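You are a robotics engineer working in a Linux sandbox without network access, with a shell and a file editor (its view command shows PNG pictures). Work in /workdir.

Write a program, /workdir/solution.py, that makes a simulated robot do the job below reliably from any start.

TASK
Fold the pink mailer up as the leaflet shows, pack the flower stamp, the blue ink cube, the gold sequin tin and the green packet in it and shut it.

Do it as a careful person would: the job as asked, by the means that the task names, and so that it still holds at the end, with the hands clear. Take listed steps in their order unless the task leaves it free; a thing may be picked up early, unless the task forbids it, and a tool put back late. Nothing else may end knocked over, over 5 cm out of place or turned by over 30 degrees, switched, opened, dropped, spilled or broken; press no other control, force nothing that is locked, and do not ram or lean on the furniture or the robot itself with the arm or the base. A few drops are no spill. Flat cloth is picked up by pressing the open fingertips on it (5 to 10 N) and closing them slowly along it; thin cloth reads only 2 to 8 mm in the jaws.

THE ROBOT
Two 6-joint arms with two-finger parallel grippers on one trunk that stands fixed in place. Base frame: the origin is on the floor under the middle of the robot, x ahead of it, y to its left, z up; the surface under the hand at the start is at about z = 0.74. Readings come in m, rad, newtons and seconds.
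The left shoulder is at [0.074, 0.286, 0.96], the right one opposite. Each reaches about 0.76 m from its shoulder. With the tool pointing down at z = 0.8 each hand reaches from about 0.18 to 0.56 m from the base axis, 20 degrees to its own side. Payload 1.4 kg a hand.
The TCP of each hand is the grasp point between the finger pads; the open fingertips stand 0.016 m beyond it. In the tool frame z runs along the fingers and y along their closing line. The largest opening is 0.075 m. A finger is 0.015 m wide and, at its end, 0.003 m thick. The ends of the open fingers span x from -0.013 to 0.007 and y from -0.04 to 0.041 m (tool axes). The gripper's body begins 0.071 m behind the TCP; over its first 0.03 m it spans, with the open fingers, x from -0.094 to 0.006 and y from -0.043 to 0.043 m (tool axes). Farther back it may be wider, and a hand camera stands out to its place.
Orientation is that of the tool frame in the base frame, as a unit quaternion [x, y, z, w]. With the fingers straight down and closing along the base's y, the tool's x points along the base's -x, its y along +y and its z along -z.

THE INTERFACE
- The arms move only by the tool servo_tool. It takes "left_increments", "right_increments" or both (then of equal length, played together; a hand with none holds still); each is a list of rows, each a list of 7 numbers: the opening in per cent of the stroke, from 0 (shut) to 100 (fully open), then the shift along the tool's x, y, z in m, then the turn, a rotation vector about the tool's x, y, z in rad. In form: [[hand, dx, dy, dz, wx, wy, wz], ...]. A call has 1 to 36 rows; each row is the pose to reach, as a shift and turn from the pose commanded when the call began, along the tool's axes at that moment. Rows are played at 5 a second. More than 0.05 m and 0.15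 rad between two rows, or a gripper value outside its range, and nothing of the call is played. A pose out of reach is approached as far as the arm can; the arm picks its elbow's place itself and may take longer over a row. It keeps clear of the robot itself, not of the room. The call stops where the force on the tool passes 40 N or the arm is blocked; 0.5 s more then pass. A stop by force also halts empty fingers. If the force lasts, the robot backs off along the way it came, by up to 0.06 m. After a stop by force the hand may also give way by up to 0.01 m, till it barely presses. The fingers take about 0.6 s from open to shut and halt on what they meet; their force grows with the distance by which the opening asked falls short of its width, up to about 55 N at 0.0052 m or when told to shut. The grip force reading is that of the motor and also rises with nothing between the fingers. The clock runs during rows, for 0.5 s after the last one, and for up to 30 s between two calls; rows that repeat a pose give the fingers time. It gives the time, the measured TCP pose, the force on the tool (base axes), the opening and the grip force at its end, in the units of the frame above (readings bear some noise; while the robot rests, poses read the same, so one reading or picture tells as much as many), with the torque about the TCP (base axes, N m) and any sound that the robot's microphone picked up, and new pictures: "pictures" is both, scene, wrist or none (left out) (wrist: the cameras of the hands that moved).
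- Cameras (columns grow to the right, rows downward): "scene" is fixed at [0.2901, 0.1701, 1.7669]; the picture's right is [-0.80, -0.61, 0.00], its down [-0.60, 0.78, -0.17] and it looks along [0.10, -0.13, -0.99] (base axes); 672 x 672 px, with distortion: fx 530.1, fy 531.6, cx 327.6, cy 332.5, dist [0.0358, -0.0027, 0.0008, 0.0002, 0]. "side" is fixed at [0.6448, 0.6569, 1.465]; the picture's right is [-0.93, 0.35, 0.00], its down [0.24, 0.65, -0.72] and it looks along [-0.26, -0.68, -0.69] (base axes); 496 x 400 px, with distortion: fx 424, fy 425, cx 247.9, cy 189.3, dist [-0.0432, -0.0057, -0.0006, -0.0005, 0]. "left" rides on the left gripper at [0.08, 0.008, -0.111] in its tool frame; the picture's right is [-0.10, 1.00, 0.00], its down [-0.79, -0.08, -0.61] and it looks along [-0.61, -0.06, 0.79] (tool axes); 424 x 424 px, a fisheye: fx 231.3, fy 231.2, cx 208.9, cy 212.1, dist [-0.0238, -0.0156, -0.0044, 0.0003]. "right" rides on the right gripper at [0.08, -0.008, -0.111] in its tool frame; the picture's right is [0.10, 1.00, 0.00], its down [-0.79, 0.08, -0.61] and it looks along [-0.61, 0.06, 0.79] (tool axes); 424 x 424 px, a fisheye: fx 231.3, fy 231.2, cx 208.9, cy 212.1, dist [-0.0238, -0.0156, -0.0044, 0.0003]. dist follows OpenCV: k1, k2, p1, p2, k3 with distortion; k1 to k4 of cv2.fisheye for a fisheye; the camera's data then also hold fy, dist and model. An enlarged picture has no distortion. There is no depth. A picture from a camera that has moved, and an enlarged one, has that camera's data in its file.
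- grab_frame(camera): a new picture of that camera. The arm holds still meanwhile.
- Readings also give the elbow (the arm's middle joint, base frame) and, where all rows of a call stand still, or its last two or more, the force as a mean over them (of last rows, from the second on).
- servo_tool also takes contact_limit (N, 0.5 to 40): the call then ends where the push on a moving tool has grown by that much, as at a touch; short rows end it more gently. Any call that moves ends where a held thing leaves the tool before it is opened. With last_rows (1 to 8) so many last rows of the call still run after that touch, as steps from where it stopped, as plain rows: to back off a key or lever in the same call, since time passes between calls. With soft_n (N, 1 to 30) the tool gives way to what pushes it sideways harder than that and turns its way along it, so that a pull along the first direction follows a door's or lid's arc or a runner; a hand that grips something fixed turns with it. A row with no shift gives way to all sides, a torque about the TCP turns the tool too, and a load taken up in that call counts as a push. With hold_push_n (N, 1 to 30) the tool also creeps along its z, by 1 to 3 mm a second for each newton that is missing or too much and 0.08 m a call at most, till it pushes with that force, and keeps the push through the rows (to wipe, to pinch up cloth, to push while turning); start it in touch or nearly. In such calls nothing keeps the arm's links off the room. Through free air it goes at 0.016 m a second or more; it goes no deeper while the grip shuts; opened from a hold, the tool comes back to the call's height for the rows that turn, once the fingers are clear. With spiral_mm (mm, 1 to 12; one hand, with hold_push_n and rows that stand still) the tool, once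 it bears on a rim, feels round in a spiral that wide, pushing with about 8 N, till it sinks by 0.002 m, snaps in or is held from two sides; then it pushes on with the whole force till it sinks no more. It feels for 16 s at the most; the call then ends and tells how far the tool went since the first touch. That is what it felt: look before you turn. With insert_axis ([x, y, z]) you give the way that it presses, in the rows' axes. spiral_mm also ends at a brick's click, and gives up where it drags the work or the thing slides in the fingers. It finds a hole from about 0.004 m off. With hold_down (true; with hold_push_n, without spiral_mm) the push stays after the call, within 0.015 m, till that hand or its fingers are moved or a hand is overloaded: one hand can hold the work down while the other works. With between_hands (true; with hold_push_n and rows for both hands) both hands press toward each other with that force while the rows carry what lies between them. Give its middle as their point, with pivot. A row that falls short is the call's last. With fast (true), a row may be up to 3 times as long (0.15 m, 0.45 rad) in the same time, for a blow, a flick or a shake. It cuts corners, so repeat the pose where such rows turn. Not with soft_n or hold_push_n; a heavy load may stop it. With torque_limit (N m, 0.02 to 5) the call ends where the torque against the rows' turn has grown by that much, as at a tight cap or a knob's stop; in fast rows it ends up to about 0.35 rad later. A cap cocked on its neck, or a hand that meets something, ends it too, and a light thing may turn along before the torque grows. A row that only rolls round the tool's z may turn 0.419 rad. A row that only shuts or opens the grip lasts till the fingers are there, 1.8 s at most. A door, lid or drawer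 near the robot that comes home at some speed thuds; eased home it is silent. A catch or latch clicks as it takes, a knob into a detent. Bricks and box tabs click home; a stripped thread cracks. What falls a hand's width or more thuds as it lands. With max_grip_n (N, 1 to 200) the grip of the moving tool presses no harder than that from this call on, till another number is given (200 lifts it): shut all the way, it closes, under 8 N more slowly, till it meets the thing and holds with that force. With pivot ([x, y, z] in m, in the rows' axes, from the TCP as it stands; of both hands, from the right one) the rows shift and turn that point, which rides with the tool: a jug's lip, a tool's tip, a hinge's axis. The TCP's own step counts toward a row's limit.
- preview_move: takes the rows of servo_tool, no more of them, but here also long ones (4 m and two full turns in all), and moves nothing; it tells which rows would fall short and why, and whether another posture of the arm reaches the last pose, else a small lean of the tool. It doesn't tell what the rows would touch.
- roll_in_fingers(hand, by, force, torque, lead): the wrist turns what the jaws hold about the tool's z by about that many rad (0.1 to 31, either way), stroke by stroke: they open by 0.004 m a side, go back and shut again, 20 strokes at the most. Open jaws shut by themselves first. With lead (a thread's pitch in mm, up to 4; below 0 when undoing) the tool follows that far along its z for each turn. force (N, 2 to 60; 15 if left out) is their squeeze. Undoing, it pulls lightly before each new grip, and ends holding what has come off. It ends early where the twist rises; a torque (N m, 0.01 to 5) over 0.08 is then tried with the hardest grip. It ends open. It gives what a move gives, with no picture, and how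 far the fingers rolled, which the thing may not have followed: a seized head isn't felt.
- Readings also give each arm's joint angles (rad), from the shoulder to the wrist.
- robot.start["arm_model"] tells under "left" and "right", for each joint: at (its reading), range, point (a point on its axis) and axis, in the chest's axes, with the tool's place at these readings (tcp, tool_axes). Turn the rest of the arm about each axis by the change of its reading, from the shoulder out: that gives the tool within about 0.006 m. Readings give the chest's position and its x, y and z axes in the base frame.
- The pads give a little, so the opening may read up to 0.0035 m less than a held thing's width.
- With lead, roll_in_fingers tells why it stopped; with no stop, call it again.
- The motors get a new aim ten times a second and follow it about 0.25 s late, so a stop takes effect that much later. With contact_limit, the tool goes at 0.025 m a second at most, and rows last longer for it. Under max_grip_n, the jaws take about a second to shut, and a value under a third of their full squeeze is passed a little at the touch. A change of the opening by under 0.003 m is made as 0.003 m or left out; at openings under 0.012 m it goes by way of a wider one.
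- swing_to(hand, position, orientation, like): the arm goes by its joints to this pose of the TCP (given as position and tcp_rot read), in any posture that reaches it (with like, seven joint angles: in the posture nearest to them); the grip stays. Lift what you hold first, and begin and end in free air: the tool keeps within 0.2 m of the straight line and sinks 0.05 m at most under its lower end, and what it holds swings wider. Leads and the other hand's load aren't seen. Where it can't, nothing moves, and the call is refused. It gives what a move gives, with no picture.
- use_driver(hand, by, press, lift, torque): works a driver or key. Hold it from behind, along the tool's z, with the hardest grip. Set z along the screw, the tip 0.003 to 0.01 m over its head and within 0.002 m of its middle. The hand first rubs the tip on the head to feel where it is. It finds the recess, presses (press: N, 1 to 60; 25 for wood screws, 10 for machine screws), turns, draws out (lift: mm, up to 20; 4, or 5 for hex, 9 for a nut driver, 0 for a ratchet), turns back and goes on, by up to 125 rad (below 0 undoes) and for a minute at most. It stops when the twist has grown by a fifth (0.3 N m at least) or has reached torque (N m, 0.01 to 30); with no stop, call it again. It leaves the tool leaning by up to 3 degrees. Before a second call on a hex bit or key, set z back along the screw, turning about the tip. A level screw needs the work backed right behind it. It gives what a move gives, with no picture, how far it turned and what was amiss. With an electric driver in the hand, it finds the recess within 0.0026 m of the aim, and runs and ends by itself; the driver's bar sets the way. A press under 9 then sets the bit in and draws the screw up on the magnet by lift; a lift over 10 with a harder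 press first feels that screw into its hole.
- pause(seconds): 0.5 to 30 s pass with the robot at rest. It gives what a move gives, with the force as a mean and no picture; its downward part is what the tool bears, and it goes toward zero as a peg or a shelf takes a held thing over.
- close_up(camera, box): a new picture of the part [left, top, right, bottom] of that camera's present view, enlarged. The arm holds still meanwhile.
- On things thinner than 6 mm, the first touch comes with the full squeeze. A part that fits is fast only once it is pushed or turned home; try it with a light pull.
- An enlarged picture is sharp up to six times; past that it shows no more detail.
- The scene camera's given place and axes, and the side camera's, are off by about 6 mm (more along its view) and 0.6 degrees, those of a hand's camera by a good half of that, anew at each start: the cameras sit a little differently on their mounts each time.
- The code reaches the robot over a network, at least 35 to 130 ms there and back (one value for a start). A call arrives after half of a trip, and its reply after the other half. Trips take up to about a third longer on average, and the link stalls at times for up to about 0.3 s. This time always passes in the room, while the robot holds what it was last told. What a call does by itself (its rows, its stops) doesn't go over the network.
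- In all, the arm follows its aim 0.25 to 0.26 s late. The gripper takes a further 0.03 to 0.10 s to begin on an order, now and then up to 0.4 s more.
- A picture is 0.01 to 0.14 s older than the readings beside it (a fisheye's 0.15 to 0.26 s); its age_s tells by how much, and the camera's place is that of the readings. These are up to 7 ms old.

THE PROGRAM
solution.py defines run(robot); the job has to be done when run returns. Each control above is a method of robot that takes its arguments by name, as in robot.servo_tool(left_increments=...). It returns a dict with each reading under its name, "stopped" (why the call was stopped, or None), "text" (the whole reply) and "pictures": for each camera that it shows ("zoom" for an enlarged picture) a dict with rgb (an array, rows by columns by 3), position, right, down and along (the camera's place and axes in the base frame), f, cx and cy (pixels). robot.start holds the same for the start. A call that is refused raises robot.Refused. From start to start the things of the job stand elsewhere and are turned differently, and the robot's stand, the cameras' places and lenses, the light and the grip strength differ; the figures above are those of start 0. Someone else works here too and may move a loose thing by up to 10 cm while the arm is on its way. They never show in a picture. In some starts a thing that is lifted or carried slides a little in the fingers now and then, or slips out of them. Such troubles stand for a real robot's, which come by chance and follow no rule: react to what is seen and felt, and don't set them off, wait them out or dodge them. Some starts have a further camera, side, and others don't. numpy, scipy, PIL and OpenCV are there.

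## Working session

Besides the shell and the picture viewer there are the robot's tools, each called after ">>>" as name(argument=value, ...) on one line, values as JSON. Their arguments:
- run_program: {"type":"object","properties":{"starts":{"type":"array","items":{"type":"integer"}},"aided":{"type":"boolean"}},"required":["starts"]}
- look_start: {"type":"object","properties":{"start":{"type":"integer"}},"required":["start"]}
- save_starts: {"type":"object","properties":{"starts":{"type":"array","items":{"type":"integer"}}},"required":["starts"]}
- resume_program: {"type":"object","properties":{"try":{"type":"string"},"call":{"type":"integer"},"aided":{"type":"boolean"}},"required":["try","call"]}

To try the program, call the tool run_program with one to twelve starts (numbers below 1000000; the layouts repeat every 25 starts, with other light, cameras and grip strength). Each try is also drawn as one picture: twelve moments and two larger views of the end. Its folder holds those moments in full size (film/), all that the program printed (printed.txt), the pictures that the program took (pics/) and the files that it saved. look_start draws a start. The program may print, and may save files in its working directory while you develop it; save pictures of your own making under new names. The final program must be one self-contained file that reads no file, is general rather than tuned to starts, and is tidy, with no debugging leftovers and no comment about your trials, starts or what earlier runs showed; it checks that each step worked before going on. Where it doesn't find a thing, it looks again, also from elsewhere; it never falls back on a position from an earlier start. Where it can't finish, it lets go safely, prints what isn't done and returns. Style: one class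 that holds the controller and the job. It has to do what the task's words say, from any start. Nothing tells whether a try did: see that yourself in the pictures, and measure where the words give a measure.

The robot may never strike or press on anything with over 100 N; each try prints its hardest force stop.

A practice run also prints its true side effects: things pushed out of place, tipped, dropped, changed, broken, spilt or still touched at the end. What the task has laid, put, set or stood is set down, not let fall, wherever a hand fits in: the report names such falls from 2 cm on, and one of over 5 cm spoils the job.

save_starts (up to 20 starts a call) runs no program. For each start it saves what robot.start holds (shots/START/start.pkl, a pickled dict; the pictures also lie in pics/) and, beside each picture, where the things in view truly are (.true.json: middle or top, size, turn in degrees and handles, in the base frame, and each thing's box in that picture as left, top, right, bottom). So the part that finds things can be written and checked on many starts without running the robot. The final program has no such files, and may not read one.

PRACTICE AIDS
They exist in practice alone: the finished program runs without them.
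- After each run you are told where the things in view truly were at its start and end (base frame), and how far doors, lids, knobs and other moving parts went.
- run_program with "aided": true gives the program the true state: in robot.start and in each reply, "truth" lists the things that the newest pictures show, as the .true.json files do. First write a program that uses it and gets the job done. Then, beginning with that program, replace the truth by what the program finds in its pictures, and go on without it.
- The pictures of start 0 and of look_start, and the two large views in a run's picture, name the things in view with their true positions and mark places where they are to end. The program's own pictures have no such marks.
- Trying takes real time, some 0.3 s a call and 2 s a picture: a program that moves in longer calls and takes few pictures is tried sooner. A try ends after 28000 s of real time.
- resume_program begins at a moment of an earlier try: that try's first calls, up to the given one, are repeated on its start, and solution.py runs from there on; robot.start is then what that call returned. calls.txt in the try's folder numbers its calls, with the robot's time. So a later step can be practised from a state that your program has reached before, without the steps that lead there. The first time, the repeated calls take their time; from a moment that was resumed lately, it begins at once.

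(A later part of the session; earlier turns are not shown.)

```bash
cd /workdir; cat src/c_vision.py | head -c 29000
```

```text
    # -------------------------------------------------------------- seeing

    def box_pose(self, state=None):
        box = (self.state if state is None else state)[BOX_STATE:]
        return box[:3].copy(), rotation([box[3], box[4], 0]) @ rotation(box[5] * Z)

    def box_place(self):
        """The mailer's x, y and heading."""
        box = self.state[BOX_STATE:]
        return vec(box[0], box[1], wrapped(np.degrees(box[5])))

    def angle(self, name):
        return np.degrees(self.state[HINGE_STATE[name]])

    def panel_poses(self, state):
        origin, axes = self.box_pose(state)
        angles = {name: np.degrees(state[i]) for name, i in HINGE_STATE.items()}
        poses = {name: panel_pose(name, **angles) for name in PANELS}
        return {name: (axes @ turn, axes @ shift + origin) for name, (turn, shift) in poses.items()}

    def assume(self, index, value, spread):
        self.covariance[index, :] = self.covariance[:, index] = 0
        self.state[index], self.covariance[index, index] = value, spread ** 2

    def assume_place(self, place, spread=15.0):
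        self.assume(BOX_STATE, place[0], spread)
        self.assume(BOX_STATE + 1, place[1], spread)
        self.assume(BOX_STATE + 5, np.radians(place[2]), spread / 150)

    def assume_angles(self, angles, spread=4.0):
        for name, angle in angles.items():
            self.assume(HINGE_STATE[name], np.radians(angle), np.radians(spread))

    def picture(self, camera, box=None):
        """A new picture, with its pinkness and with what the arm read once it had come to rest."""
        if self.swaying:
            self.wait(0.8)
        if box is None:
            shot = self.call("grab_frame", camera=camera)["pictures"][camera]
        else:
            shot = self.call("close_up", camera=camera, box=[int(edge) for edge in box])["pictures"]["zoom"]
        colour = cv2.GaussianBlur(shot["rgb"].astype(np.float32), (0, 0), 0.7)
        light = colour.sum(2)
        picture = dict(shot, camera=camera, colour=colour, light=light,
                       pink=(light - 3 * colour[..., 1]) / (light + 40),
                       told=(1000 * np.asarray(shot["position"]), np.c_[shot["right"], shot["down"], shot["along"]]))
        if camera in HANDS:
            joints, (tcp, turn) = self.read_joints(camera), self.read_pose(camera)
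            place, axes = picture["told"]
            picture.update(joints=joints, torques=weight_torques(self.chains[camera], joints),
                           mount=((place - tcp) @ turn, turn.T @ axes))
        return picture

    def camera_pose(self, picture, state):
        camera = picture["camera"]
        if camera not in HANDS:
            place, axes = picture["told"]
            return place + state[SCENE_STATE:SCENE_STATE + 3], rotation(state[SCENE_STATE + 3:SCENE_STATE + 6]) @ axes
        tcp, turn = self.tool_pose(camera, picture["joints"], state, picture["torques"])
        place, axes = picture["mount"]
        arm = state[ARM_STATE[camera]:]
        return tcp + turn @ (place + arm[15:18]), turn @ rotation(arm[18:21]) @ axes

    def view(self, picture, state=None, play=np.zeros(6)):
        place, axes = self.camera_pose(picture, self.state if state is None else state)
        return dict(picture, place=place + play[:3], axes=rotation(play[3:]) @ axes)

    def fit_fingers(self, hand):
        """Finds how a hand's camera sits from the outline of its own fingertips."""
        picture = self.picture(hand, (120, 140, 300, 320))
        points, along, finger = finger_edges(self.gap(hand))
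        light = cv2.GaussianBlur(picture["light"], (0, 0), 0.7)
        mount = slice(ARM_STATE[hand] + 15, ARM_STATE[hand] + 21)
        state, prior = self.state.copy(), np.linalg.inv(self.covariance)

        def seated(error):
            return dict(picture, place=picture["mount"][0] + error[:3], axes=rotation(error[3:]) @ picture["mount"][1])

        for reach in (30, 30, 20, 12, 8, 5, 4, 4):
            pixels, normals = image_normals(seated(state[mount]), points, along)
            normals *= -finger[:, None]
            offsets = np.arange(-reach - 2, reach + 2.01, 0.25)
            profile = sample(light, pixels[:, None] + offsets[:, None] * normals[:, None])
            rise = np.nan_to_num(profile[:, 8:] - profile[:, :-8])
            jacobian = np.zeros((len(points), STATE_SIZE))
            jacobian[:, mount] = np.transpose([((project(seated(state[mount] + nudge), points) - pixels) * normals).sum(1)
                                               for nudge in 1e-5 * np.eye(6)]) / 1e-5
            step, information = robust_step(jacobian, offsets[4:-4][rise.argmax(1)], 0.5 * (rise.max(1) > 25),
                                            max(0.7, reach / 4), prior, state - self.state)
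            state += step
        self.state, self.covariance = state, np.linalg.inv(information)

    def edge_terms(self, picture, state, first, poses, reach):
        """The misses of the mailer's outline in a picture and how they change with the state."""
        view = self.view(picture, state, state[first:first + 6])
        rim, pixels, normals, names = silhouette_edges(view, poses)
        if len(rim) < 3:
            return np.zeros((0, len(state))), np.zeros(0)
        misses, seen = pink_edges(view, pixels, normals, reach)
        rim, pixels, normals, names = rim[seen], pixels[seen], normals[seen], names[seen]
        slope = np.transpose([((project(view, rim + 0.1 * axis) - pixels) * normals).sum(1) for axis in (X, Y, Z)]) / 0.1
        by_camera = -np.c_[slope, np.cross(rim - view["place"], slope)]
        jacobian = np.zeros((len(rim), len(state)))
        jacobian[:, first:first + 6] = by_camera
        place, axes = self.camera_pose(picture, state)
        own = ARM_STATE.get(picture["camera"], SCENE_STATE)
        for i in range(own, own + (21 if picture["camera"] in HANDS else 6)):
            nudged = state.copy()
            nudged[i] += 1e-5
            new_place, new_axes = self.camera_pose(picture, nudged)
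            twist = new_axes @ np.linalg.inv(axes)
            jacobian[:, i] = by_camera @ np.r_[new_place - place, twist[2, 1], twist[0, 2], twist[1, 0]] / 1e-5
        jacobian[:, BOX_STATE:BOX_STATE + 6] = np.c_[slope, np.cross(rim - self.box_pose(state)[0], slope)]
        for hinge, i in HINGE_STATE.items():
            moves = np.isin(names, [name for name in PANELS if hangs_on(name, hinge)])
            turn, shift = poses[hinge]
            levers = rim[moves] - turn @ PANELS[hinge].hinge - shift
            jacobian[moves, i] = np.cross(levers, slope[moves]) @ turn @ PANELS[hinge].axis
        return jacobian, misses[seen]

    def fit(self, pictures, reaches):
        """Fits arms, cameras and mailer to its outline; gives the new estimate and the share of edges that agree."""
        start = np.r_[self.state, np.zeros(6 * len(pictures))]
        play = np.concatenate([np.repeat((0.6, 0.002) if picture["camera"] in HANDS else (0.2, 0.0003), 3)
                               for picture in pictures])
        prior = np.diag(np.r_[np.zeros(STATE_SIZE), play ** -2])
        prior[:STATE_SIZE, :STATE_SIZE] = np.linalg.inv(self.covariance)
        state = start.copy()
        for reach in reaches:
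            poses = self.panel_poses(state)
            jacobian, misses = map(np.concatenate, zip(*(
                self.edge_terms(picture, state, STATE_SIZE + 6 * k, poses, reach) for k, picture in enumerate(pictures))))
            step, information = robust_step(jacobian, misses, 0.3, max(0.6, reach / 4), prior, state - start)
            state += step
        covariance = np.linalg.inv(information)[:STATE_SIZE, :STATE_SIZE]
        return state[:STATE_SIZE], covariance, (abs(misses) < 1.2).sum() / (len(misses) + 20)

    def agreement(self, views, state):
        """How much pink, less how much table, the mailer would cover in the views."""
        poses = self.panel_poses(state)
        return sum(float(view["evidence"][silhouette(view, poses) > 0].sum()) for view in views)

    def evidence(self, picture):
        pink = picture["pink"]
        return dict(self.view(picture), evidence=np.clip(pink / 0.04 - 1, 0, 1) - np.clip(-pink / 0.03 - 0.3, 0, 1))

    def search_hinges(self, pictures, loose, place):
        """The angles of loose hinges that agree best with the pictures if the mailer is at a place, and how well."""
        views, trial, angles = [self.evidence(picture) for picture in pictures], self.state.copy(), {}
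        trial[[BOX_STATE, BOX_STATE + 1, BOX_STATE + 5]] = *place[:2], np.radians(place[2])
        for name in (name for name in loose if name not in self.locked):
            scores = {}
            for angle in sweep(*loose[name], 4):
                trial[HINGE_STATE[name]] = np.radians(angle)
                scores[angle] = self.agreement(views, trial) - 0.3 * abs(angle - self.angle(name))
            angles[name] = max(scores, key=scores.get)
            trial[HINGE_STATE[name]] = np.radians(angles[name])
        return SimpleNamespace(angles=angles, score=self.agreement(views, trial))

    def search_box(self, picture, headings):
        """Finds the mailer, in its present shape, anywhere on the table in a scene picture."""
        view, pitch = self.evidence(picture), 4.0
        xs, ys = np.arange(-200, 1100, pitch), np.arange(-700, 900, pitch)
        evidence = from_above(view, view["evidence"], xs, ys, TABLE)
        around, trial, best = np.arange(-320, 321, pitch), self.state.copy(), (0.0, None)
        x, y = trial[BOX_STATE:BOX_STATE + 2]
        for heading in headings:
            trial[BOX_STATE + 5] = np.radians(heading)
            mask = silhouette(view, self.panel_poses(trial)).astype(np.float32)
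            shape = from_above(view, mask, x + around, y + around, TABLE)
            scores = cv2.matchTemplate(evidence, shape, cv2.TM_CCORR)
            i, j = np.unravel_index(scores.argmax(), scores.shape)
            if scores[i, j] > max(best[0], 0.25 * shape.sum()):
                best = scores[i, j], (xs[i] - around[0], ys[j] - around[0], heading)
        if best[1] is None:
            raise RuntimeError("the mailer is not seen")
        return vec(*best[1])

    def follow_box(self, pictures, spread, **loose):
        """Loosens the mailer's place by spread, or takes a new one if it has been moved."""
        place = self.box_place()
        found = self.search_box(pictures[0], place[2] + sweep(-28, 28, 4))
        if (np.linalg.norm((found - place) * (1, 1, 2)) > 15
                and self.search_hinges(pictures, loose, found).score > self.search_hinges(pictures, loose, place).score):
            self.assume_place(found)
        else:
            for i, more in ((BOX_STATE, spread), (BOX_STATE + 1, spread), (BOX_STATE + 5, spread / 150)):
                self.covariance[i, i] += more ** 2

    def look(self, **loose):
        """Measures the mailer's place and its hinges; loose ones are sought between two angles."""
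        pictures = [self.picture(camera) for camera in ("scene",) + HANDS]
        self.follow_box(pictures, 8.0, **loose)
        self.assume_angles({name: self.angle(name) for name in HINGES if abs(self.angle(name)) > 3}, 3.0)
        self.assume_angles(dict.fromkeys(self.locked, 90), 0.5)
        for reaches in ((20, 14, 10, 6), (8, 6, 4, 3, 3)):
            self.assume_angles(self.search_hinges(pictures, loose, self.box_place()).angles)
            state, covariance, share = self.fit(pictures, reaches)
            self.state[BOX_STATE:] = state[BOX_STATE:]
        if share < 0.5:
            raise RuntimeError("the mailer does not look as expected")
        self.state, self.covariance = state, covariance

    def map_room(self, picture):
        """For each spot of the table, the distance to the nearest thing other than the blank."""
        view = self.view(picture)
        red, green = picture["colour"][..., 0], picture["colour"][..., 1]
        warmth = (red - green) / (red + green + 25)
        blank = silhouette(view, self.panel_poses(self.state))
        margin, ring = (cv2.dilate(blank, np.ones((size, size), np.uint8)) for size in (9, 41))
        table = np.percentile(warmth[ring > margin], 25)
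        taken = ((warmth > table + 0.06) & (margin == 0)).astype(np.uint8)
        for hand in HANDS:
            tcp, _, points, _ = forward(self.chains[hand], self.read_joints(hand))
            for a, b, radius in zip(points[1:5], [*points[2:5], tcp], (70, 60, 70, 115)):
                ends = np.round(project(view, [a, b])).astype(int).tolist()
                cv2.line(taken, *ends, 0, int(2 * radius * view["f"] / np.linalg.norm(a - view["place"])))
        taken = from_above(view, taken, np.arange(0, 1000, 4.0), np.arange(-500, 700, 4.0), TABLE)
        taken = cv2.morphologyEx(taken, cv2.MORPH_OPEN, np.ones((4, 4), np.uint8))
        self.room = 4 * cv2.distanceTransform(1 - taken, cv2.DIST_L2, 5) - 4 * cv2.distanceTransform(taken, cv2.DIST_L2, 5)

    def clearance(self, place, points):
        origin, axes = table_pose(*place)
        x, y, _ = (points @ axes.T + origin).T
        return sample(self.room, np.c_[(y + 500) / 4, x / 4][None], 0.0).min()
```

```bash
cd /workdir; cat src/d_fold.py
```

```text
    # ------------------------------------------------------- common actions

    def rest(self, *hands):
        """Takes hands to the mailer's sides, from where their cameras see it."""
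        x, y, _ = self.box_place()
        pose = table_pose(np.clip(x, 380, 430), np.clip(y, 60, 200), 5)
        for hand in hands:
            self.use(hand, TIP)
        self.travel({hand: [self.in_base(hand, at((-10, 200, 130), Rz(-90) @ Ry(-30), FULL_GAP, NONE), pose)]
                     for hand in hands}, step=40, swing=8, grip=200)
        for hand in hands:
            self.regain_command(hand)

    def release(self, hand, back=50.0):
        """Opens a hand a little and draws it back along its fingers."""
        gap = min(FULL_GAP, max(self.gap(hand) + 6, 32.0))
        self.travel({hand: [at(push=NONE), at(gap=gap)]}, dwell=2, grip=200)
        self.withdraw(hand, back)

    def withdraw(self, hand, back):
        tip, turn = self.aim(hand)
        self.travel({hand: [at(push=NONE), at(tip - back * turn[:, 2])]})

    def let_go(self):
        """Clears both hands, the one that holds the mailer down last."""
        for hand in sorted(HANDS, key=lambda hand: -self.pushes[hand][2]):
            for action in (self.release, self.rise, self.rest):
                try:
                    action(hand)
                except RuntimeError as trouble:
                    print(f"While letting go: {trouble}.")

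    def rise(self, hand, height=115.0):
        tip = self.aim(hand)[0]
        self.travel({hand: [at(push=NONE), at(tip + Z * max(0.0, TABLE + height - tip[2]))]})

    def pinch(self, hand, way, grip, least, most):
        """Shuts a hand at the end of a way and checks what it holds."""
        self.go(hand, *way, at(gap=0), dwell=4, grip=grip)
        self.check_grip(hand, least, most)

    def check_grip(self, hand, least=0.8, most=6.0):
        if not least < self.gap(hand) < most:
            raise RuntimeError(f"the {hand} hand does not hold the card")

    def check_way(self, hand, most=17.0):
        if np.linalg.norm(self.spot(hand)[0] - self.aim(hand)[0]) > most:
            raise RuntimeError(f"the {hand} hand is held up")

    def bear_on(self, hand, place, turn, gap, force):
        """Stands a hand's fingertips on the mailer and leans on it."""
        self.use(hand, HEEL)
        self.go(hand, at(place + 30 * Z, turn, gap), at(place + 8 * Z))
        self.lean(hand, place, force)

    def lean(self, hand, place, force, way=-Z):
        push = 0.35 * force
        self.go(hand, at(place), at(push=push * way), step=5)
        for _ in range(4):
            lacking = force - self.borne(hand)
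            if lacking < 0.17 * force:
                return
            push += min(8.0, 0.55 * lacking)
            self.go(hand, at(push=push * way))

    def slide(self, hands, place, drag=0.0):
        """Moves the mailer along the table with hands that hold it or bear on it."""
        start, (origin, axes) = self.box_place(), self.box_pose()
        change = np.r_[place[:2] - start[:2], wrapped(place[2] - start[2])]
        ways = {}
        for hand in hands:
            tip, turn = self.aim(hand)
            poses = [table_pose(*(start + t * change)) for t in sweep(0, 1, 0.125)[1:]]
            way = [(shift + spin @ axes.T @ (tip - origin), spin @ axes.T @ turn) for shift, spin in poses]
            course = way[-1][0] - tip
            push = self.pushes[hand] + drag * course / (np.linalg.norm(course) + 2)
            ways[hand] = [at(*pose, push=push) for pose in way]
        self.travel(ways, step=12, swing=3, dwell=2)
        self.assume_place(place)

    def off_place(self, name):
        return np.linalg.norm((self.box_place() - self.places[name]) * (1.5, 1, 3))

    def best_place(self, wanted, options, footprint, start=None):
        """The option nearest the wanted place where a footprint, also on its way from start, is clear."""
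        def cost(place):
            way = [place] if start is None else [start + t * (place - start) for t in (0.4, 0.7, 1.0)]
            room = min(self.clearance(stop, footprint) for stop in way)
            return np.linalg.norm((place - wanted) * (1.5, 1, 2)) + 12 * max(0.0, 15 - room)

        return min(map(np.array, options), key=cost)

    # --------------------------------------------------------- first steps

    def survey(self):
        """Finds the blank, learns how arms and cameras truly sit, and chooses where to work."""
        self.travel({hand: [ASIDE[hand]] for hand in HANDS}, step=45, swing=8)
        for hand in HANDS:
            self.regain_command(hand)
        self.state, self.covariance = first_estimate()
        scene = self.picture("scene")
        self.assume_place(vec(400, 100, 0))
        self.assume_place(self.search_box(scene, sweep(-180, 176, 4)), 30)
        self.state, self.covariance, _ = self.fit([scene], (10, 6, 4, 3, 3))
        self.map_room(scene)
        x, y, _ = self.box_place()
        middle = vec(np.clip(x + 30, 370, 450), np.clip(y, 60, 160), TABLE + 110)
        for number, (lean, pitch, roll) in enumerate([(10, 10, 0), (10, 35, 60), (30, 20, -60), (-10, 30, 0)]):
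            ways = {}
            for hand, mirror in MIRROR.items():
                tip = middle + mirror @ (170 * Y)
                facing = Rz(bearing(tip - self.chains[hand].points[0]))
                ways[hand] = [at(tip, facing @ mirror @ Rx(-lean) @ Ry(-pitch) @ Rz(-roll) @ mirror @ DOWN)]
            self.travel(ways, step=40, swing=8, dwell=1)
            if number == 0:
                for hand in HANDS:
                    self.fit_fingers(hand)
            pictures = [self.picture(camera) for camera in ("scene",) + HANDS]
            self.follow_box(pictures[:1], 1.0)
            self.state, self.covariance, share = self.fit(pictures, (30, 30, 20, 14, 10, 6, 4, 3, 3))
            if share < 0.5:
                raise RuntimeError("the blank does not look as expected")
        self.choose_places()

    def choose_places(self):
        """Places to lay the blank, to fold its walls and to pack it, clear of the other things."""
        def rims(*names):
            return np.vstack([PANELS[name].rim for name in PANELS if name.endswith(names)])

        def patch(xs, ys):
            return np.array([(x, y, 0) for x in sweep(*xs, 15) for y in sweep(*ys, 15)])

        def in_reach(place):
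            origin, axes = table_pose(*place)
            return np.linalg.norm((origin + axes @ vec(150, -50, 0) - self.chains["right"].points[0])[:2]) < 650

        sides, ys = rims("back_ear", "inner"), sweep(110, 190, 10)
        folding = np.vstack([sides, patch((-30, 20), (-262, 262)), patch((60, 185), (-140, 140))])
        fold = self.best_place(vec(410, 120, 7), itertools.product(sweep(400, 410, 5), ys, (7, 10)), folding)
        flat = np.vstack([sides, rims("tuck", "wing"), patch((150, 260), (140, 200))])
        options = filter(in_reach, itertools.product(sweep(325, 375, 10), ys, sweep(4, 20, 4)))
        self.places = {
            "fold": fold,
            "flat": self.best_place(vec(365, fold[1], 8), options, flat, self.box_place()),
            "pack": self.best_place(vec(405, 60, 8), [(405, y, 8) for y in sweep(60, 90, 10)], patch((-65, 65), (-105, 105)))}

    def lay_out(self):
        """Slides the flat blank to its place under two fingertips."""
        place = self.places["flat"]
        for _ in range(4):
            now = self.box_place()
            if self.off_place("flat") < 24:
                return
            spot = min((vec(0, 150, 3), vec(90, 125, 3), vec(190, 105, 3)),
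                       key=lambda spot: abs((now[0] + place[0]) / 2 + spot[0] - 440))
            turns = {}
            for hand in HANDS:
                self.use(hand, TIP)
                ends = [self.in_base(hand, at(spot), table_pose(*end))[0] for end in (now, place)]
                far = max(np.linalg.norm((end - self.chains[hand].points[0])[:2]) for end in ends)
                facing = Rz(bearing(sum(ends) / 2 - self.chains[hand].points[0]) - (now[2] + place[2]) / 2)
                turns[hand] = Rx(-8) @ MIRROR[hand] @ facing @ MIRROR[hand] @ Ry(-np.interp(far, (400, 650), (0, 44)))
            self.together({hand: [at(spot + 60 * Z, turns[hand], 0)] for hand in HANDS}, step=40, swing=8, dwell=1)
            self.look()
            if np.linalg.norm(self.box_place() - now) > 12:
                continue
            self.together({hand: [at(spot + 9 * Z)] for hand in HANDS})
            self.together({hand: [at(spot), at(push=-7 * Z)] for hand in HANDS}, step=5, dwell=1)
            self.slide(HANDS, place, 3.5)
            self.together({hand: [at(push=NONE), at(spot + 90 * Z, gap=FULL_GAP)] for hand in HANDS}, dwell=1)
            self.look()
        raise RuntimeError("the blank does not stay under the fingers")

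    # ---------------------------------------------------- front and back wall

    def raise_wing(self, force):
        """Pushes the left wing up by its edge, while the right hand bears on the lid."""
        hinge, length, gap = WING_HINGE + 192 * X, 53.1, 41.0
        edge = hinge + length * Y
        self.use("left", pad_corner(Rx(-9) @ Ry(-12), Y, gap))
        turn = self.posture("left", (edge, hinge + 60 * Z), (Rx(-9) @ Ry(-pitch) for pitch in sweep(12, 40, 4)))
        self.go("left", at(edge + vec(0, 25, 45), turn, gap), dwell=1)
        self.look()
        self.go("left", at(edge + vec(0, 5, 8)))
        self.go("left", at(edge + vec(0, 4, -2.5)), step=5, dwell=1)
        bearing_down = self.pushes["right"][2] * Z
        self.together({"left": [at(edge + vec(0, 4 - 4 * t, -2.5), push=-t * (force * Y + 6 * Z)) for t in (0.25, 0.5, 0.75, 1)],
                       "right": [at(push=bearing_down - 0.4 * t * force * Y) for t in (0.25, 0.5, 0.75, 1)]}, dwell=1)
        self.go("left", *(at(arc(hinge, Y, a, length, 1.5) + 3 * Z, push=-arc(NONE, Y, a, force) - max(0, 6 - 0.6 * a) * Z)
                          for a in sweep(5, 60, 5)), step=4)
        clear = arc(hinge, Y, 45, length + 12)
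        self.together({"left": [at(clear, push=NONE), at(clear + vec(5, 40, 0))], "right": [at(push=bearing_down)]},
                      step=15, dwell=1)
        self.look(left_wing=(0, 48))

    def wing_grip(self, back=0.0, lid=0.0, wing=None, lift=0.0, push=None, gap=None, away=0.0):
        """The waypoint that holds the left wing; lift tips the blank up about its front wall."""
        high = np.interp(lift, (32, 70), (0, 1))
        wing = np.interp(back, (10, 90), (40, 2)) - 18 * high if wing is None else wing
        turn, shift = panel_pose("left_wing", back=back, lid=lid, left_wing=wing)
        tip = FRONT_HINGE + Ry(-lift) @ (turn @ (WING_HINGE + vec(204, 43, 0)) + shift - FRONT_HINGE)
        turn = Ry(-lift) @ turn @ Rx(-90) @ Ry(np.interp(back, (5, 90), (-12, 52)) + 35 * high)
        return at(tip + away * turn[:, 2], turn, gap, push)

    def take_flat_wing(self):
        """Gets a handle on the flat blank."""
        self.lay_out()
        place = vec(150, 50, 3)
        facing = bearing(self.local("right", self.chains["right"].points[0]) - place) + 180
        self.use("right", HEEL)
        self.bear_on("right", place, self.posture("right", (place, place + 40 * Z), (
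            Rz(facing) @ Ry(-pitch) for pitch in sweep(8, 48, 4))), FULL_GAP, 24)
        for force in (9, 11, 13):
            if self.angle("left_wing") < 13:
                self.raise_wing(force)
        if self.angle("left_wing") < 13:
            raise RuntimeError("the wing does not come up")
        turn, gap = self.wing_grip()[1], np.interp(self.angle("left_wing"), (13, 48), (30, 66))
        self.use("left", pad_corner(turn, Y, gap))
        self.go("left", at((196, 160, 45), turn, gap), at((196, 152, 5)))
        self.go("left", at((196, 120, 5)), step=10)
        self.use("left", PAD)
        self.go("left", self.wing_grip(gap=9), step=8)
        self.pinch("left", [], 14, 0.8, 6)
        self.assume_angles({"left_wing": 38})

    def take_raised_wing(self):
        angles = [self.angle(name) for name in ("back", "lid", "left_wing")]
        self.use("left", PAD)
        self.go("left", self.wing_grip(*angles, gap=50, away=75), self.wing_grip(*angles))
        self.pinch("left", [], 14, 0.8, 6)

    def crease_front(self):
        """Tips the blank up over its front wall, which then stands off the table."""
        self.rise("right", 60)
        self.bear_on("right", vec(-95, 15, 3), Rx(-25) @ Rz(-90), 37, 24)
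        self.go("left", *(self.wing_grip(min(5, a / 6), lift=a) for a in sweep(6, 70, 7)), step=20)
        self.go("left", *(self.wing_grip(5, lift=a) for a in (60, 50, 40, 32)), step=30)
        self.rise("right", 55)
        self.use("right", HEEL)
        self.together({"left": [self.wing_grip(5, lift=a) for a in (20, 10, 0)],
                       "right": [at((-85, 30, 75)), at((-50, 60, 90)), at((-5, 75, 90), Rz(-90) @ Ry(-42), 40)]}, step=20, dwell=1)
        self.check_grip("left")
        self.look(front=(0, 48))
        if self.angle("front") < 18:
            raise RuntimeError("the front wall does not stay off the table")

    def raise_back(self):
        """Bends the back wall half up and takes the blank to the folding place."""
        self.bear_on("right", vec(-5, 42, 3), Rz(-90) @ Ry(-42), 8, 24)
        self.go("left", *(self.wing_grip(b, push=Ry(-b) @ Z * b / 70) for b in sweep(self.angle("back") + 10, 90, 10)), step=20)
        self.go("left", *(self.wing_grip(b, push=NONE) for b in sweep(80, 48, 11)), step=20)
        self.assume_angles({"back": 47, "lid": 0, "left_wing": 26})
        self.check_grip("left")
        self.go("right", at(push=-2 * Z))
        self.slide(HANDS, self.places["fold"])
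        self.rise("right", 60)

    def back_by_grip(self):
        """The back wall's angle, told by where the left hand holds the lid while it leans back."""
        x, _, z = self.local("left", self.spot("left")[0]) - BACK_HINGE
        wall, lid, span = 63.2, 79.3, np.hypot(x, z)
        return bearing((x, z)) + np.degrees(np.arccos(min(1.0, (wall ** 2 + span ** 2 - lid ** 2) / (2 * wall * span))))

    def fold_back(self):
        """Folds the back wall far over by the left wing, so that it springs back to upright."""
        if self.angle("back") < 14:
            self.take_flat_wing()
        else:
            self.take_raised_wing()
        if self.angle("front") < 18:
            self.crease_front()
        if self.angle("back") < 40 or self.off_place("fold") > 40:
            self.raise_back()
        self.use("right", HEEL)
        self.go("right", at((0, 205, 70), Rz(-90) @ Ry(-30), FULL_GAP), dwell=1)
        self.look(back=(30, 90))
        self.bear_on("right", vec(0, 212, 3), Rz(-90) @ Ry(-30), FULL_GAP, 27)
        self.go("left", *(self.wing_grip(b, push=Ry(-b) @ Z * b / 70) for b in sweep(self.angle("back"), 130, 10)), step=20)
        self.go("left", self.wing_grip(130), dwell=2, grip=45)
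        self.go("left", *(self.wing_grip(*angles, push=-8 * Z) for angles in [(136, -12), (141, -26), (144, -38)]), step=8)
        for back in sweep(147, 175, 4):
            self.go("left", self.wing_grip(back, 100 - back, push=-10 * Z), dwell=1)
            if self.back_by_grip() > 154.5 or self.borne("left") > 27:
                break
        self.wait(7)
        self.check_grip("left")
        way = [(135, -35, 2), (118, -8, -10), (100, 12, -20), (90, 22, -28), (90, 22, -28), (85, 10, -12), (82, 0, 0)]
        self.go("left", *(self.wing_grip(*angles, push=NONE) for angles in way), step=20)
        self.release("left")
        self.rise("right")
        self.rest(*HANDS)
        self.assume_angles({"back": 88, "lid": -19, "left_wing": 3, "left_back_ear": -32, "right_back_ear": -32}, 8)
        self.look(back=(60, 100), lid=(-36, 8))
        if self.angle("back") < 80:
            raise RuntimeError("the back wall does not stand")

    def fold_front(self):
        """Pushes the front wall far over, so that it springs back to upright."""
        hinge, turn, gap = FRONT_HINGE + 48 * Y, Rx(-33) @ Ry(-18) @ Rz(-90), 30.0

        def behind(angle, force):
            return at(arc(hinge, -X, angle, np.interp(angle, (20, 70), (56, 54)), 1.5) + 3 * Z,
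                      push=Ry(angle) @ Z * force * np.interp(angle, (20, 60, 135), (0, 2, 3.5)))

        self.use("right", HEEL)
        self.together({"left": [at((-60, 150, 140), turn, gap)], "right": [at((10, 100, 110), Rz(-90) @ Ry(-42), 8)]})
        self.bear_on("right", vec(16, 42, 3), Rz(-90) @ Ry(-42), 8, 24)
        self.use("left", pad_corner(turn, -X, gap))
        start = self.angle("front")
        under = arc(hinge, -X, start, 62.8, 1.5) + vec(3, 0, -12)
        self.go("left", at(under + vec(-22, 0, 30)), at(under - 16 * X))
        self.go("left", at(under), step=6)
        self.go("left", *(behind(a, 1) for a in sweep(start - 5, 142, 9)), step=10, dwell=1)
        for far in sweep(147, 171, 4):
            self.go("left", behind(far, 1), dwell=1)
            x, _, z = self.local("left", self.spot("left")[0]) - hinge
            if bearing((-x, z)) > 155 or self.borne("left") > 25:
                break
        self.wait(7)
        self.go("left", *(behind(a, 0) for a in sweep(far, 70, 14)), at(arc(hinge, -X, 60, 80, 14) + 10 * Z), step=15)
        self.rise("right")
        self.go("left", at((-60, 190, 130)))
        self.rest(*HANDS)
        self.assume_angles({"front": 88, "left_front_ear": -38, "right_front_ear": -38}, 8)
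        self.look(front=(40, 100))
        if self.angle("front") < 80:
            raise RuntimeError("the front wall does not stand")

    # --------------------------------------------------- ears and side walls

    def hold_front(self, hand):
        """Takes the mailer by its front wall; gives the grip's place and turn."""
        def on_wall(angle, y=55.0, z=32.0):
            return vec(-61.5 - z / np.tan(np.radians(angle)), y, z)

        wall, turn = self.angle("front"), Rz(-90) @ Ry(-35)
        self.use(hand, TIP)
        self.go(hand, at(on_wall(80, 80, 105), turn, 40), at(on_wall(wall - 4, 65, 70)), at(on_wall(wall)))
        self.pinch(hand, [at(gap=20), at(on_wall(90), gap=8)], 30, 0.8, 6)
        self.go(hand, at(push=-4 * Z), dwell=1)
        self.assume_angles({"front": 90})
        return on_wall(90), turn

    def hold_side(self, hand):
        """Takes the mailer by a finished side wall; gives the grip's place and turn."""
        place, turn = vec(-8, 94.8, 30), Ry(-24)
        self.use(hand, TIP)
        self.go(hand, at(place + 70 * Z, turn, 32), at(place))
        self.pinch(hand, [at(gap=14)], 30, 5, 13)
        self.go(hand, at(push=-4 * Z), dwell=1)
        return place, turn

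    def fold_ear(self, hand, wall):
        """Pushes an ear in and far round with the shut fingers, so that it springs back to square."""
        name, is_back = f"left_{wall}_ear", wall == "back"
        end, stands, far = (1 if is_back else -1), self.angle(wall), (148 if is_back else 146)

        def behind(angle, force=0.0, offset=NONE):
            leans = stands - is_back * np.interp(angle, (90, 150), (0, 12))
            turn, shift = panel_pose(name, **{wall: leans, name: angle})
            tip = turn @ vec(end * 91.5, 138.8, -4.5 if is_back else -2.5) + shift
            tool = (Rx(-np.interp(angle, (60, 100, 135), (50, 25, 8)))
                    @ Ry(-np.interp(angle, (0, 60, 100, 135), (15, 45, 45, 39))) if is_back else Rz(-90) @ Ry(-33))
            return at(np.maximum(tip, (-np.inf, -np.inf, 24)) + offset, tool, 0, force * turn[:, 2])

        way_in = [(18, 70, 75), (18, 40, 10), (14, 0, 0)] if is_back else [(-18, 30, 75), (-18, 10, 10), (-14, 0, 0)]
        self.use(hand, TIP)
        self.go(hand, *(behind(-45, 0, offset) for offset in way_in))
        self.go(hand, *(behind(a, 1) for a in sweep(-45, 90, 15)), *(behind(a, 1.3) for a in sweep(102, far, 12)), step=15, dwell=1)
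        self.wait(5)
        self.go(hand, *(behind(a) for a in sweep(far, 70, 16)[1:]), behind(70, 0, (0, 15, 10)), behind(70, 0, (0, 25, 75)))
        self.assume_angles({f"{hand}_{wall}_ear": 88})

    def fold_ears(self, hand):
        holder, ears = OTHER[hand], {wall: f"{hand}_{wall}_ear" for wall in ("front", "back")}
        self.hold_front(holder)
        if self.off_place("fold") > 30:
            self.slide([holder], self.places["fold"])
        self.look()
        for wall, ear in ears.items():
            if self.angle(ear) < 55:
                self.fold_ear(hand, wall)
        self.rest(hand)
        self.release(holder, 70)
        self.rest(holder)
        self.look(back=(56, 100), **{ear: (-48, 100) for ear in ears.values()})
        if min(map(self.angle, ears.values())) < 55:
            raise RuntimeError(f"the {hand} ears are not in")

    def right_back(self, hand):
        """Pushes the back wall upright where the ears have pulled it back, passing under the wing and over the goods."""
        def behind(angle, out=0.0, force=0.0):
            return at(arc(BACK_HINGE + (83 + out) * Y, X, angle, np.interp(angle, (45, 70, 90), (62, 45, 40)), 3),
                      Rx(-70) @ Ry(-12), 0, -force * X)

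        self.use(hand, HEEL)
        self.go(hand, behind(45, 85))
        self.go(hand, behind(45), step=15)
        self.go(hand, *(behind(a, force=2) for a in sweep(55, 96, 11)), step=10, dwell=1)
        self.go(hand, behind(65), behind(65, 85))
        self.assume_angles({"back": 88})

    def side_waypoint(self, y, z, lean, gap=0.0, pitch=24.0):
        """A waypoint at a side wall, for the pad of the finger nearer the mailer's middle."""
        turn = Rx(-lean) @ Ry(-pitch)
        return at(vec(-8, y, z) + turn @ Y * gap / 2, turn, gap)

    def roll_side(self, hand, grip):
        """Tips the mailer to get a finger under a side flap, raises it and rolls its end inward."""
        def tipped(angle, force=0.0):
            return at(98.2 * Y + Rx(-angle) @ (grip[0] - 98.2 * Y), Rx(-angle) @ grip[1], push=-force * Z)

        def raising(angle):
            _, y, z = arc(SIDE_HINGE, Y, angle, 116 - angle / 45, angle / 22.5)
            return self.side_waypoint(y, z, 42, 0, np.interp(angle, (0, 60), (10, 24)))

        def rolling(angle):
            crest = vec(0, 98.2, 64.6) + Rx(min(90, 0.65 * angle)) @ Z * 6.8
            _, y, z = arc(crest, Y, 90 + angle, 44, np.interp(angle, (0, 90, 180), (4, 2.5, 1.5)))
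            lean = np.interp(angle, (0, 70, 110, 160), (42, 20, 15, 0))
            outside = (np.interp(angle, (95, 130, 170), (114, 102, 99.7)) - y) / np.cos(np.radians(lean))
            return self.side_waypoint(y, z, lean, np.interp(angle, (10, 70), (0, 70)) if angle < 95 else outside)

        def scooping(angle, lean, away=0.0):
            """For the open hand, whose outer finger lifts a flap that has been rolled before and has sprung back."""
            _, y, z = arc(SIDE_HINGE, Y, angle, 52, 2) + Rx(-lean) @ vec(0, -FULL_GAP, away)
            return self.side_waypoint(y, z, lean, FULL_GAP, 15)

        holder, under = OTHER[hand], max(10.0, self.angle(f"{hand}_outer") - 14)
        self.use(hand, TIP)
        if self.angle(f"{hand}_top") + self.angle(f"{hand}_inner") < 50:
            self.go(hand, *(self.side_waypoint(250, z, 42, 0, 10) for z in (90, 12)))
            self.go(holder, tipped(7), swing=3.5)
            self.go(hand, self.side_waypoint(214, 9, 42, 0, 10), step=10)
            self.go(holder, tipped(0), tipped(0, 5), swing=2.3)
            self.go(hand, *map(raising, sweep(13, 90, 9)), *map(rolling, sweep(15, 62, 8)), step=10)
        else:
            self.go(hand, scooping(under, 36, 90), scooping(under, 36))
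            self.go(hand, *(scooping(a, 48) for a in sweep(under + 6, 84, 9)), step=10)
        self.go(hand, *map(rolling, sweep(70, 150, 8)), step=8)
        self.assume_angles({f"{hand}_outer": 40, f"{hand}_top": 50, f"{hand}_inner": 58}, 10)

    def squeeze_side(self, hand):
        """Shuts the fingers on a rolled side wall while they rub upward, which lifts its tabs over the base."""
        for _ in range(3):
            self.go(hand, self.side_waypoint(80.8, 22, 0, 30), step=8, dwell=1, grip=200)
            self.go(hand, *(self.side_waypoint(*pad, 0, gap) for pad, gap in
                            [((82.8, 27), 25), ((84.8, 32), 20), ((86.8, 36), 16), ((89.8, 39), 10), ((93.8, 40), 0)]),
                    dwell=3, grip=55)
            if self.gap(hand) < 12:
                break
            self.go(hand, self.side_waypoint(78.8, 40, 0, 32), dwell=1, grip=200)
        self.check_grip(hand, 5, 12)

    def draw_down(self, hand, clicks):
        """Draws a squeezed side wall down into its slots and lets go of it; gives the wall's y as it was felt."""
        start = self.local(hand, self.spot(hand)[0])[2]
        self.go(hand, self.side_waypoint(93.8, start, 0), dwell=3, grip=14)
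        for z in sweep(start - 3, start - 24, 3):
            if self.clicks >= clicks + 2 or self.borne(hand) > 24:
                break
            self.go(hand, self.side_waypoint(93.8, z, 0), dwell=1)
        self.go(hand, self.side_waypoint(93.8, self.local(hand, self.spot(hand)[0])[2], 0), dwell=1)
        wall = self.local(hand, self.spot(hand)[0])[1]
        self.go(hand, self.side_waypoint(wall - 15, 20, 0, 30), dwell=2, grip=200)
        self.go(hand, self.side_waypoint(wall - 15, 100, 0, 30))
        self.regain_command(hand)
        return wall

    def press_top(self, hand, wall):
        """Presses a side wall's top down level, with the fingertips' edge across it."""
        place = vec(-4, wall - 3, 0)
        self.use(hand, TIP)
        turn = self.posture(hand, (place + 55 * Z, place + 100 * Z), (Ry(-pitch) @ Rz(-90) for pitch in sweep(4, 44, 4)))
        self.go(hand, at(place + 100 * Z, turn, 0), at(place + 76 * Z))
        for z in sweep(68, 44, 3):
            self.go(hand, at(place + z * Z), dwell=1)
            if self.borne(hand) > 22:
                break
        self.go(hand, at(place + 100 * Z))

    def fold_side(self, hand):
        holder = OTHER[hand]
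        grip = self.hold_side(holder) if self.locked else self.hold_front(holder)
        self.look(back=(56, 100))
        if self.angle("back") < 84:
            self.right_back(hand)
        self.roll_side(hand, grip)
        clicks = self.clicks
        self.squeeze_side(hand)
        self.press_top(hand, self.draw_down(hand, clicks))
        if self.clicks == clicks:
            raise RuntimeError(f"the {hand} wall's tabs did not click")
        self.locked |= {"front", "back", *(f"{hand}_{part}" for part in ("outer", "top", "inner", "front_ear", "back_ear"))}
        self.rest(hand)
        self.release(holder, 70)
        self.rest(holder)
        self.look()

    def bring_near(self):
        """Slides the box to where the right hand reaches all of it."""
        for _ in range(3):
            self.rest(*HANDS)
            self.look(lid=(-40, 8))
            if self.off_place("pack") < 25:
                return
            self.hold_side("right")
            self.go("right", at(push=NONE))
            self.slide(["right"], self.places["pack"])
            self.release("right", 70)
        raise RuntimeError("the box does not follow the hand")
```

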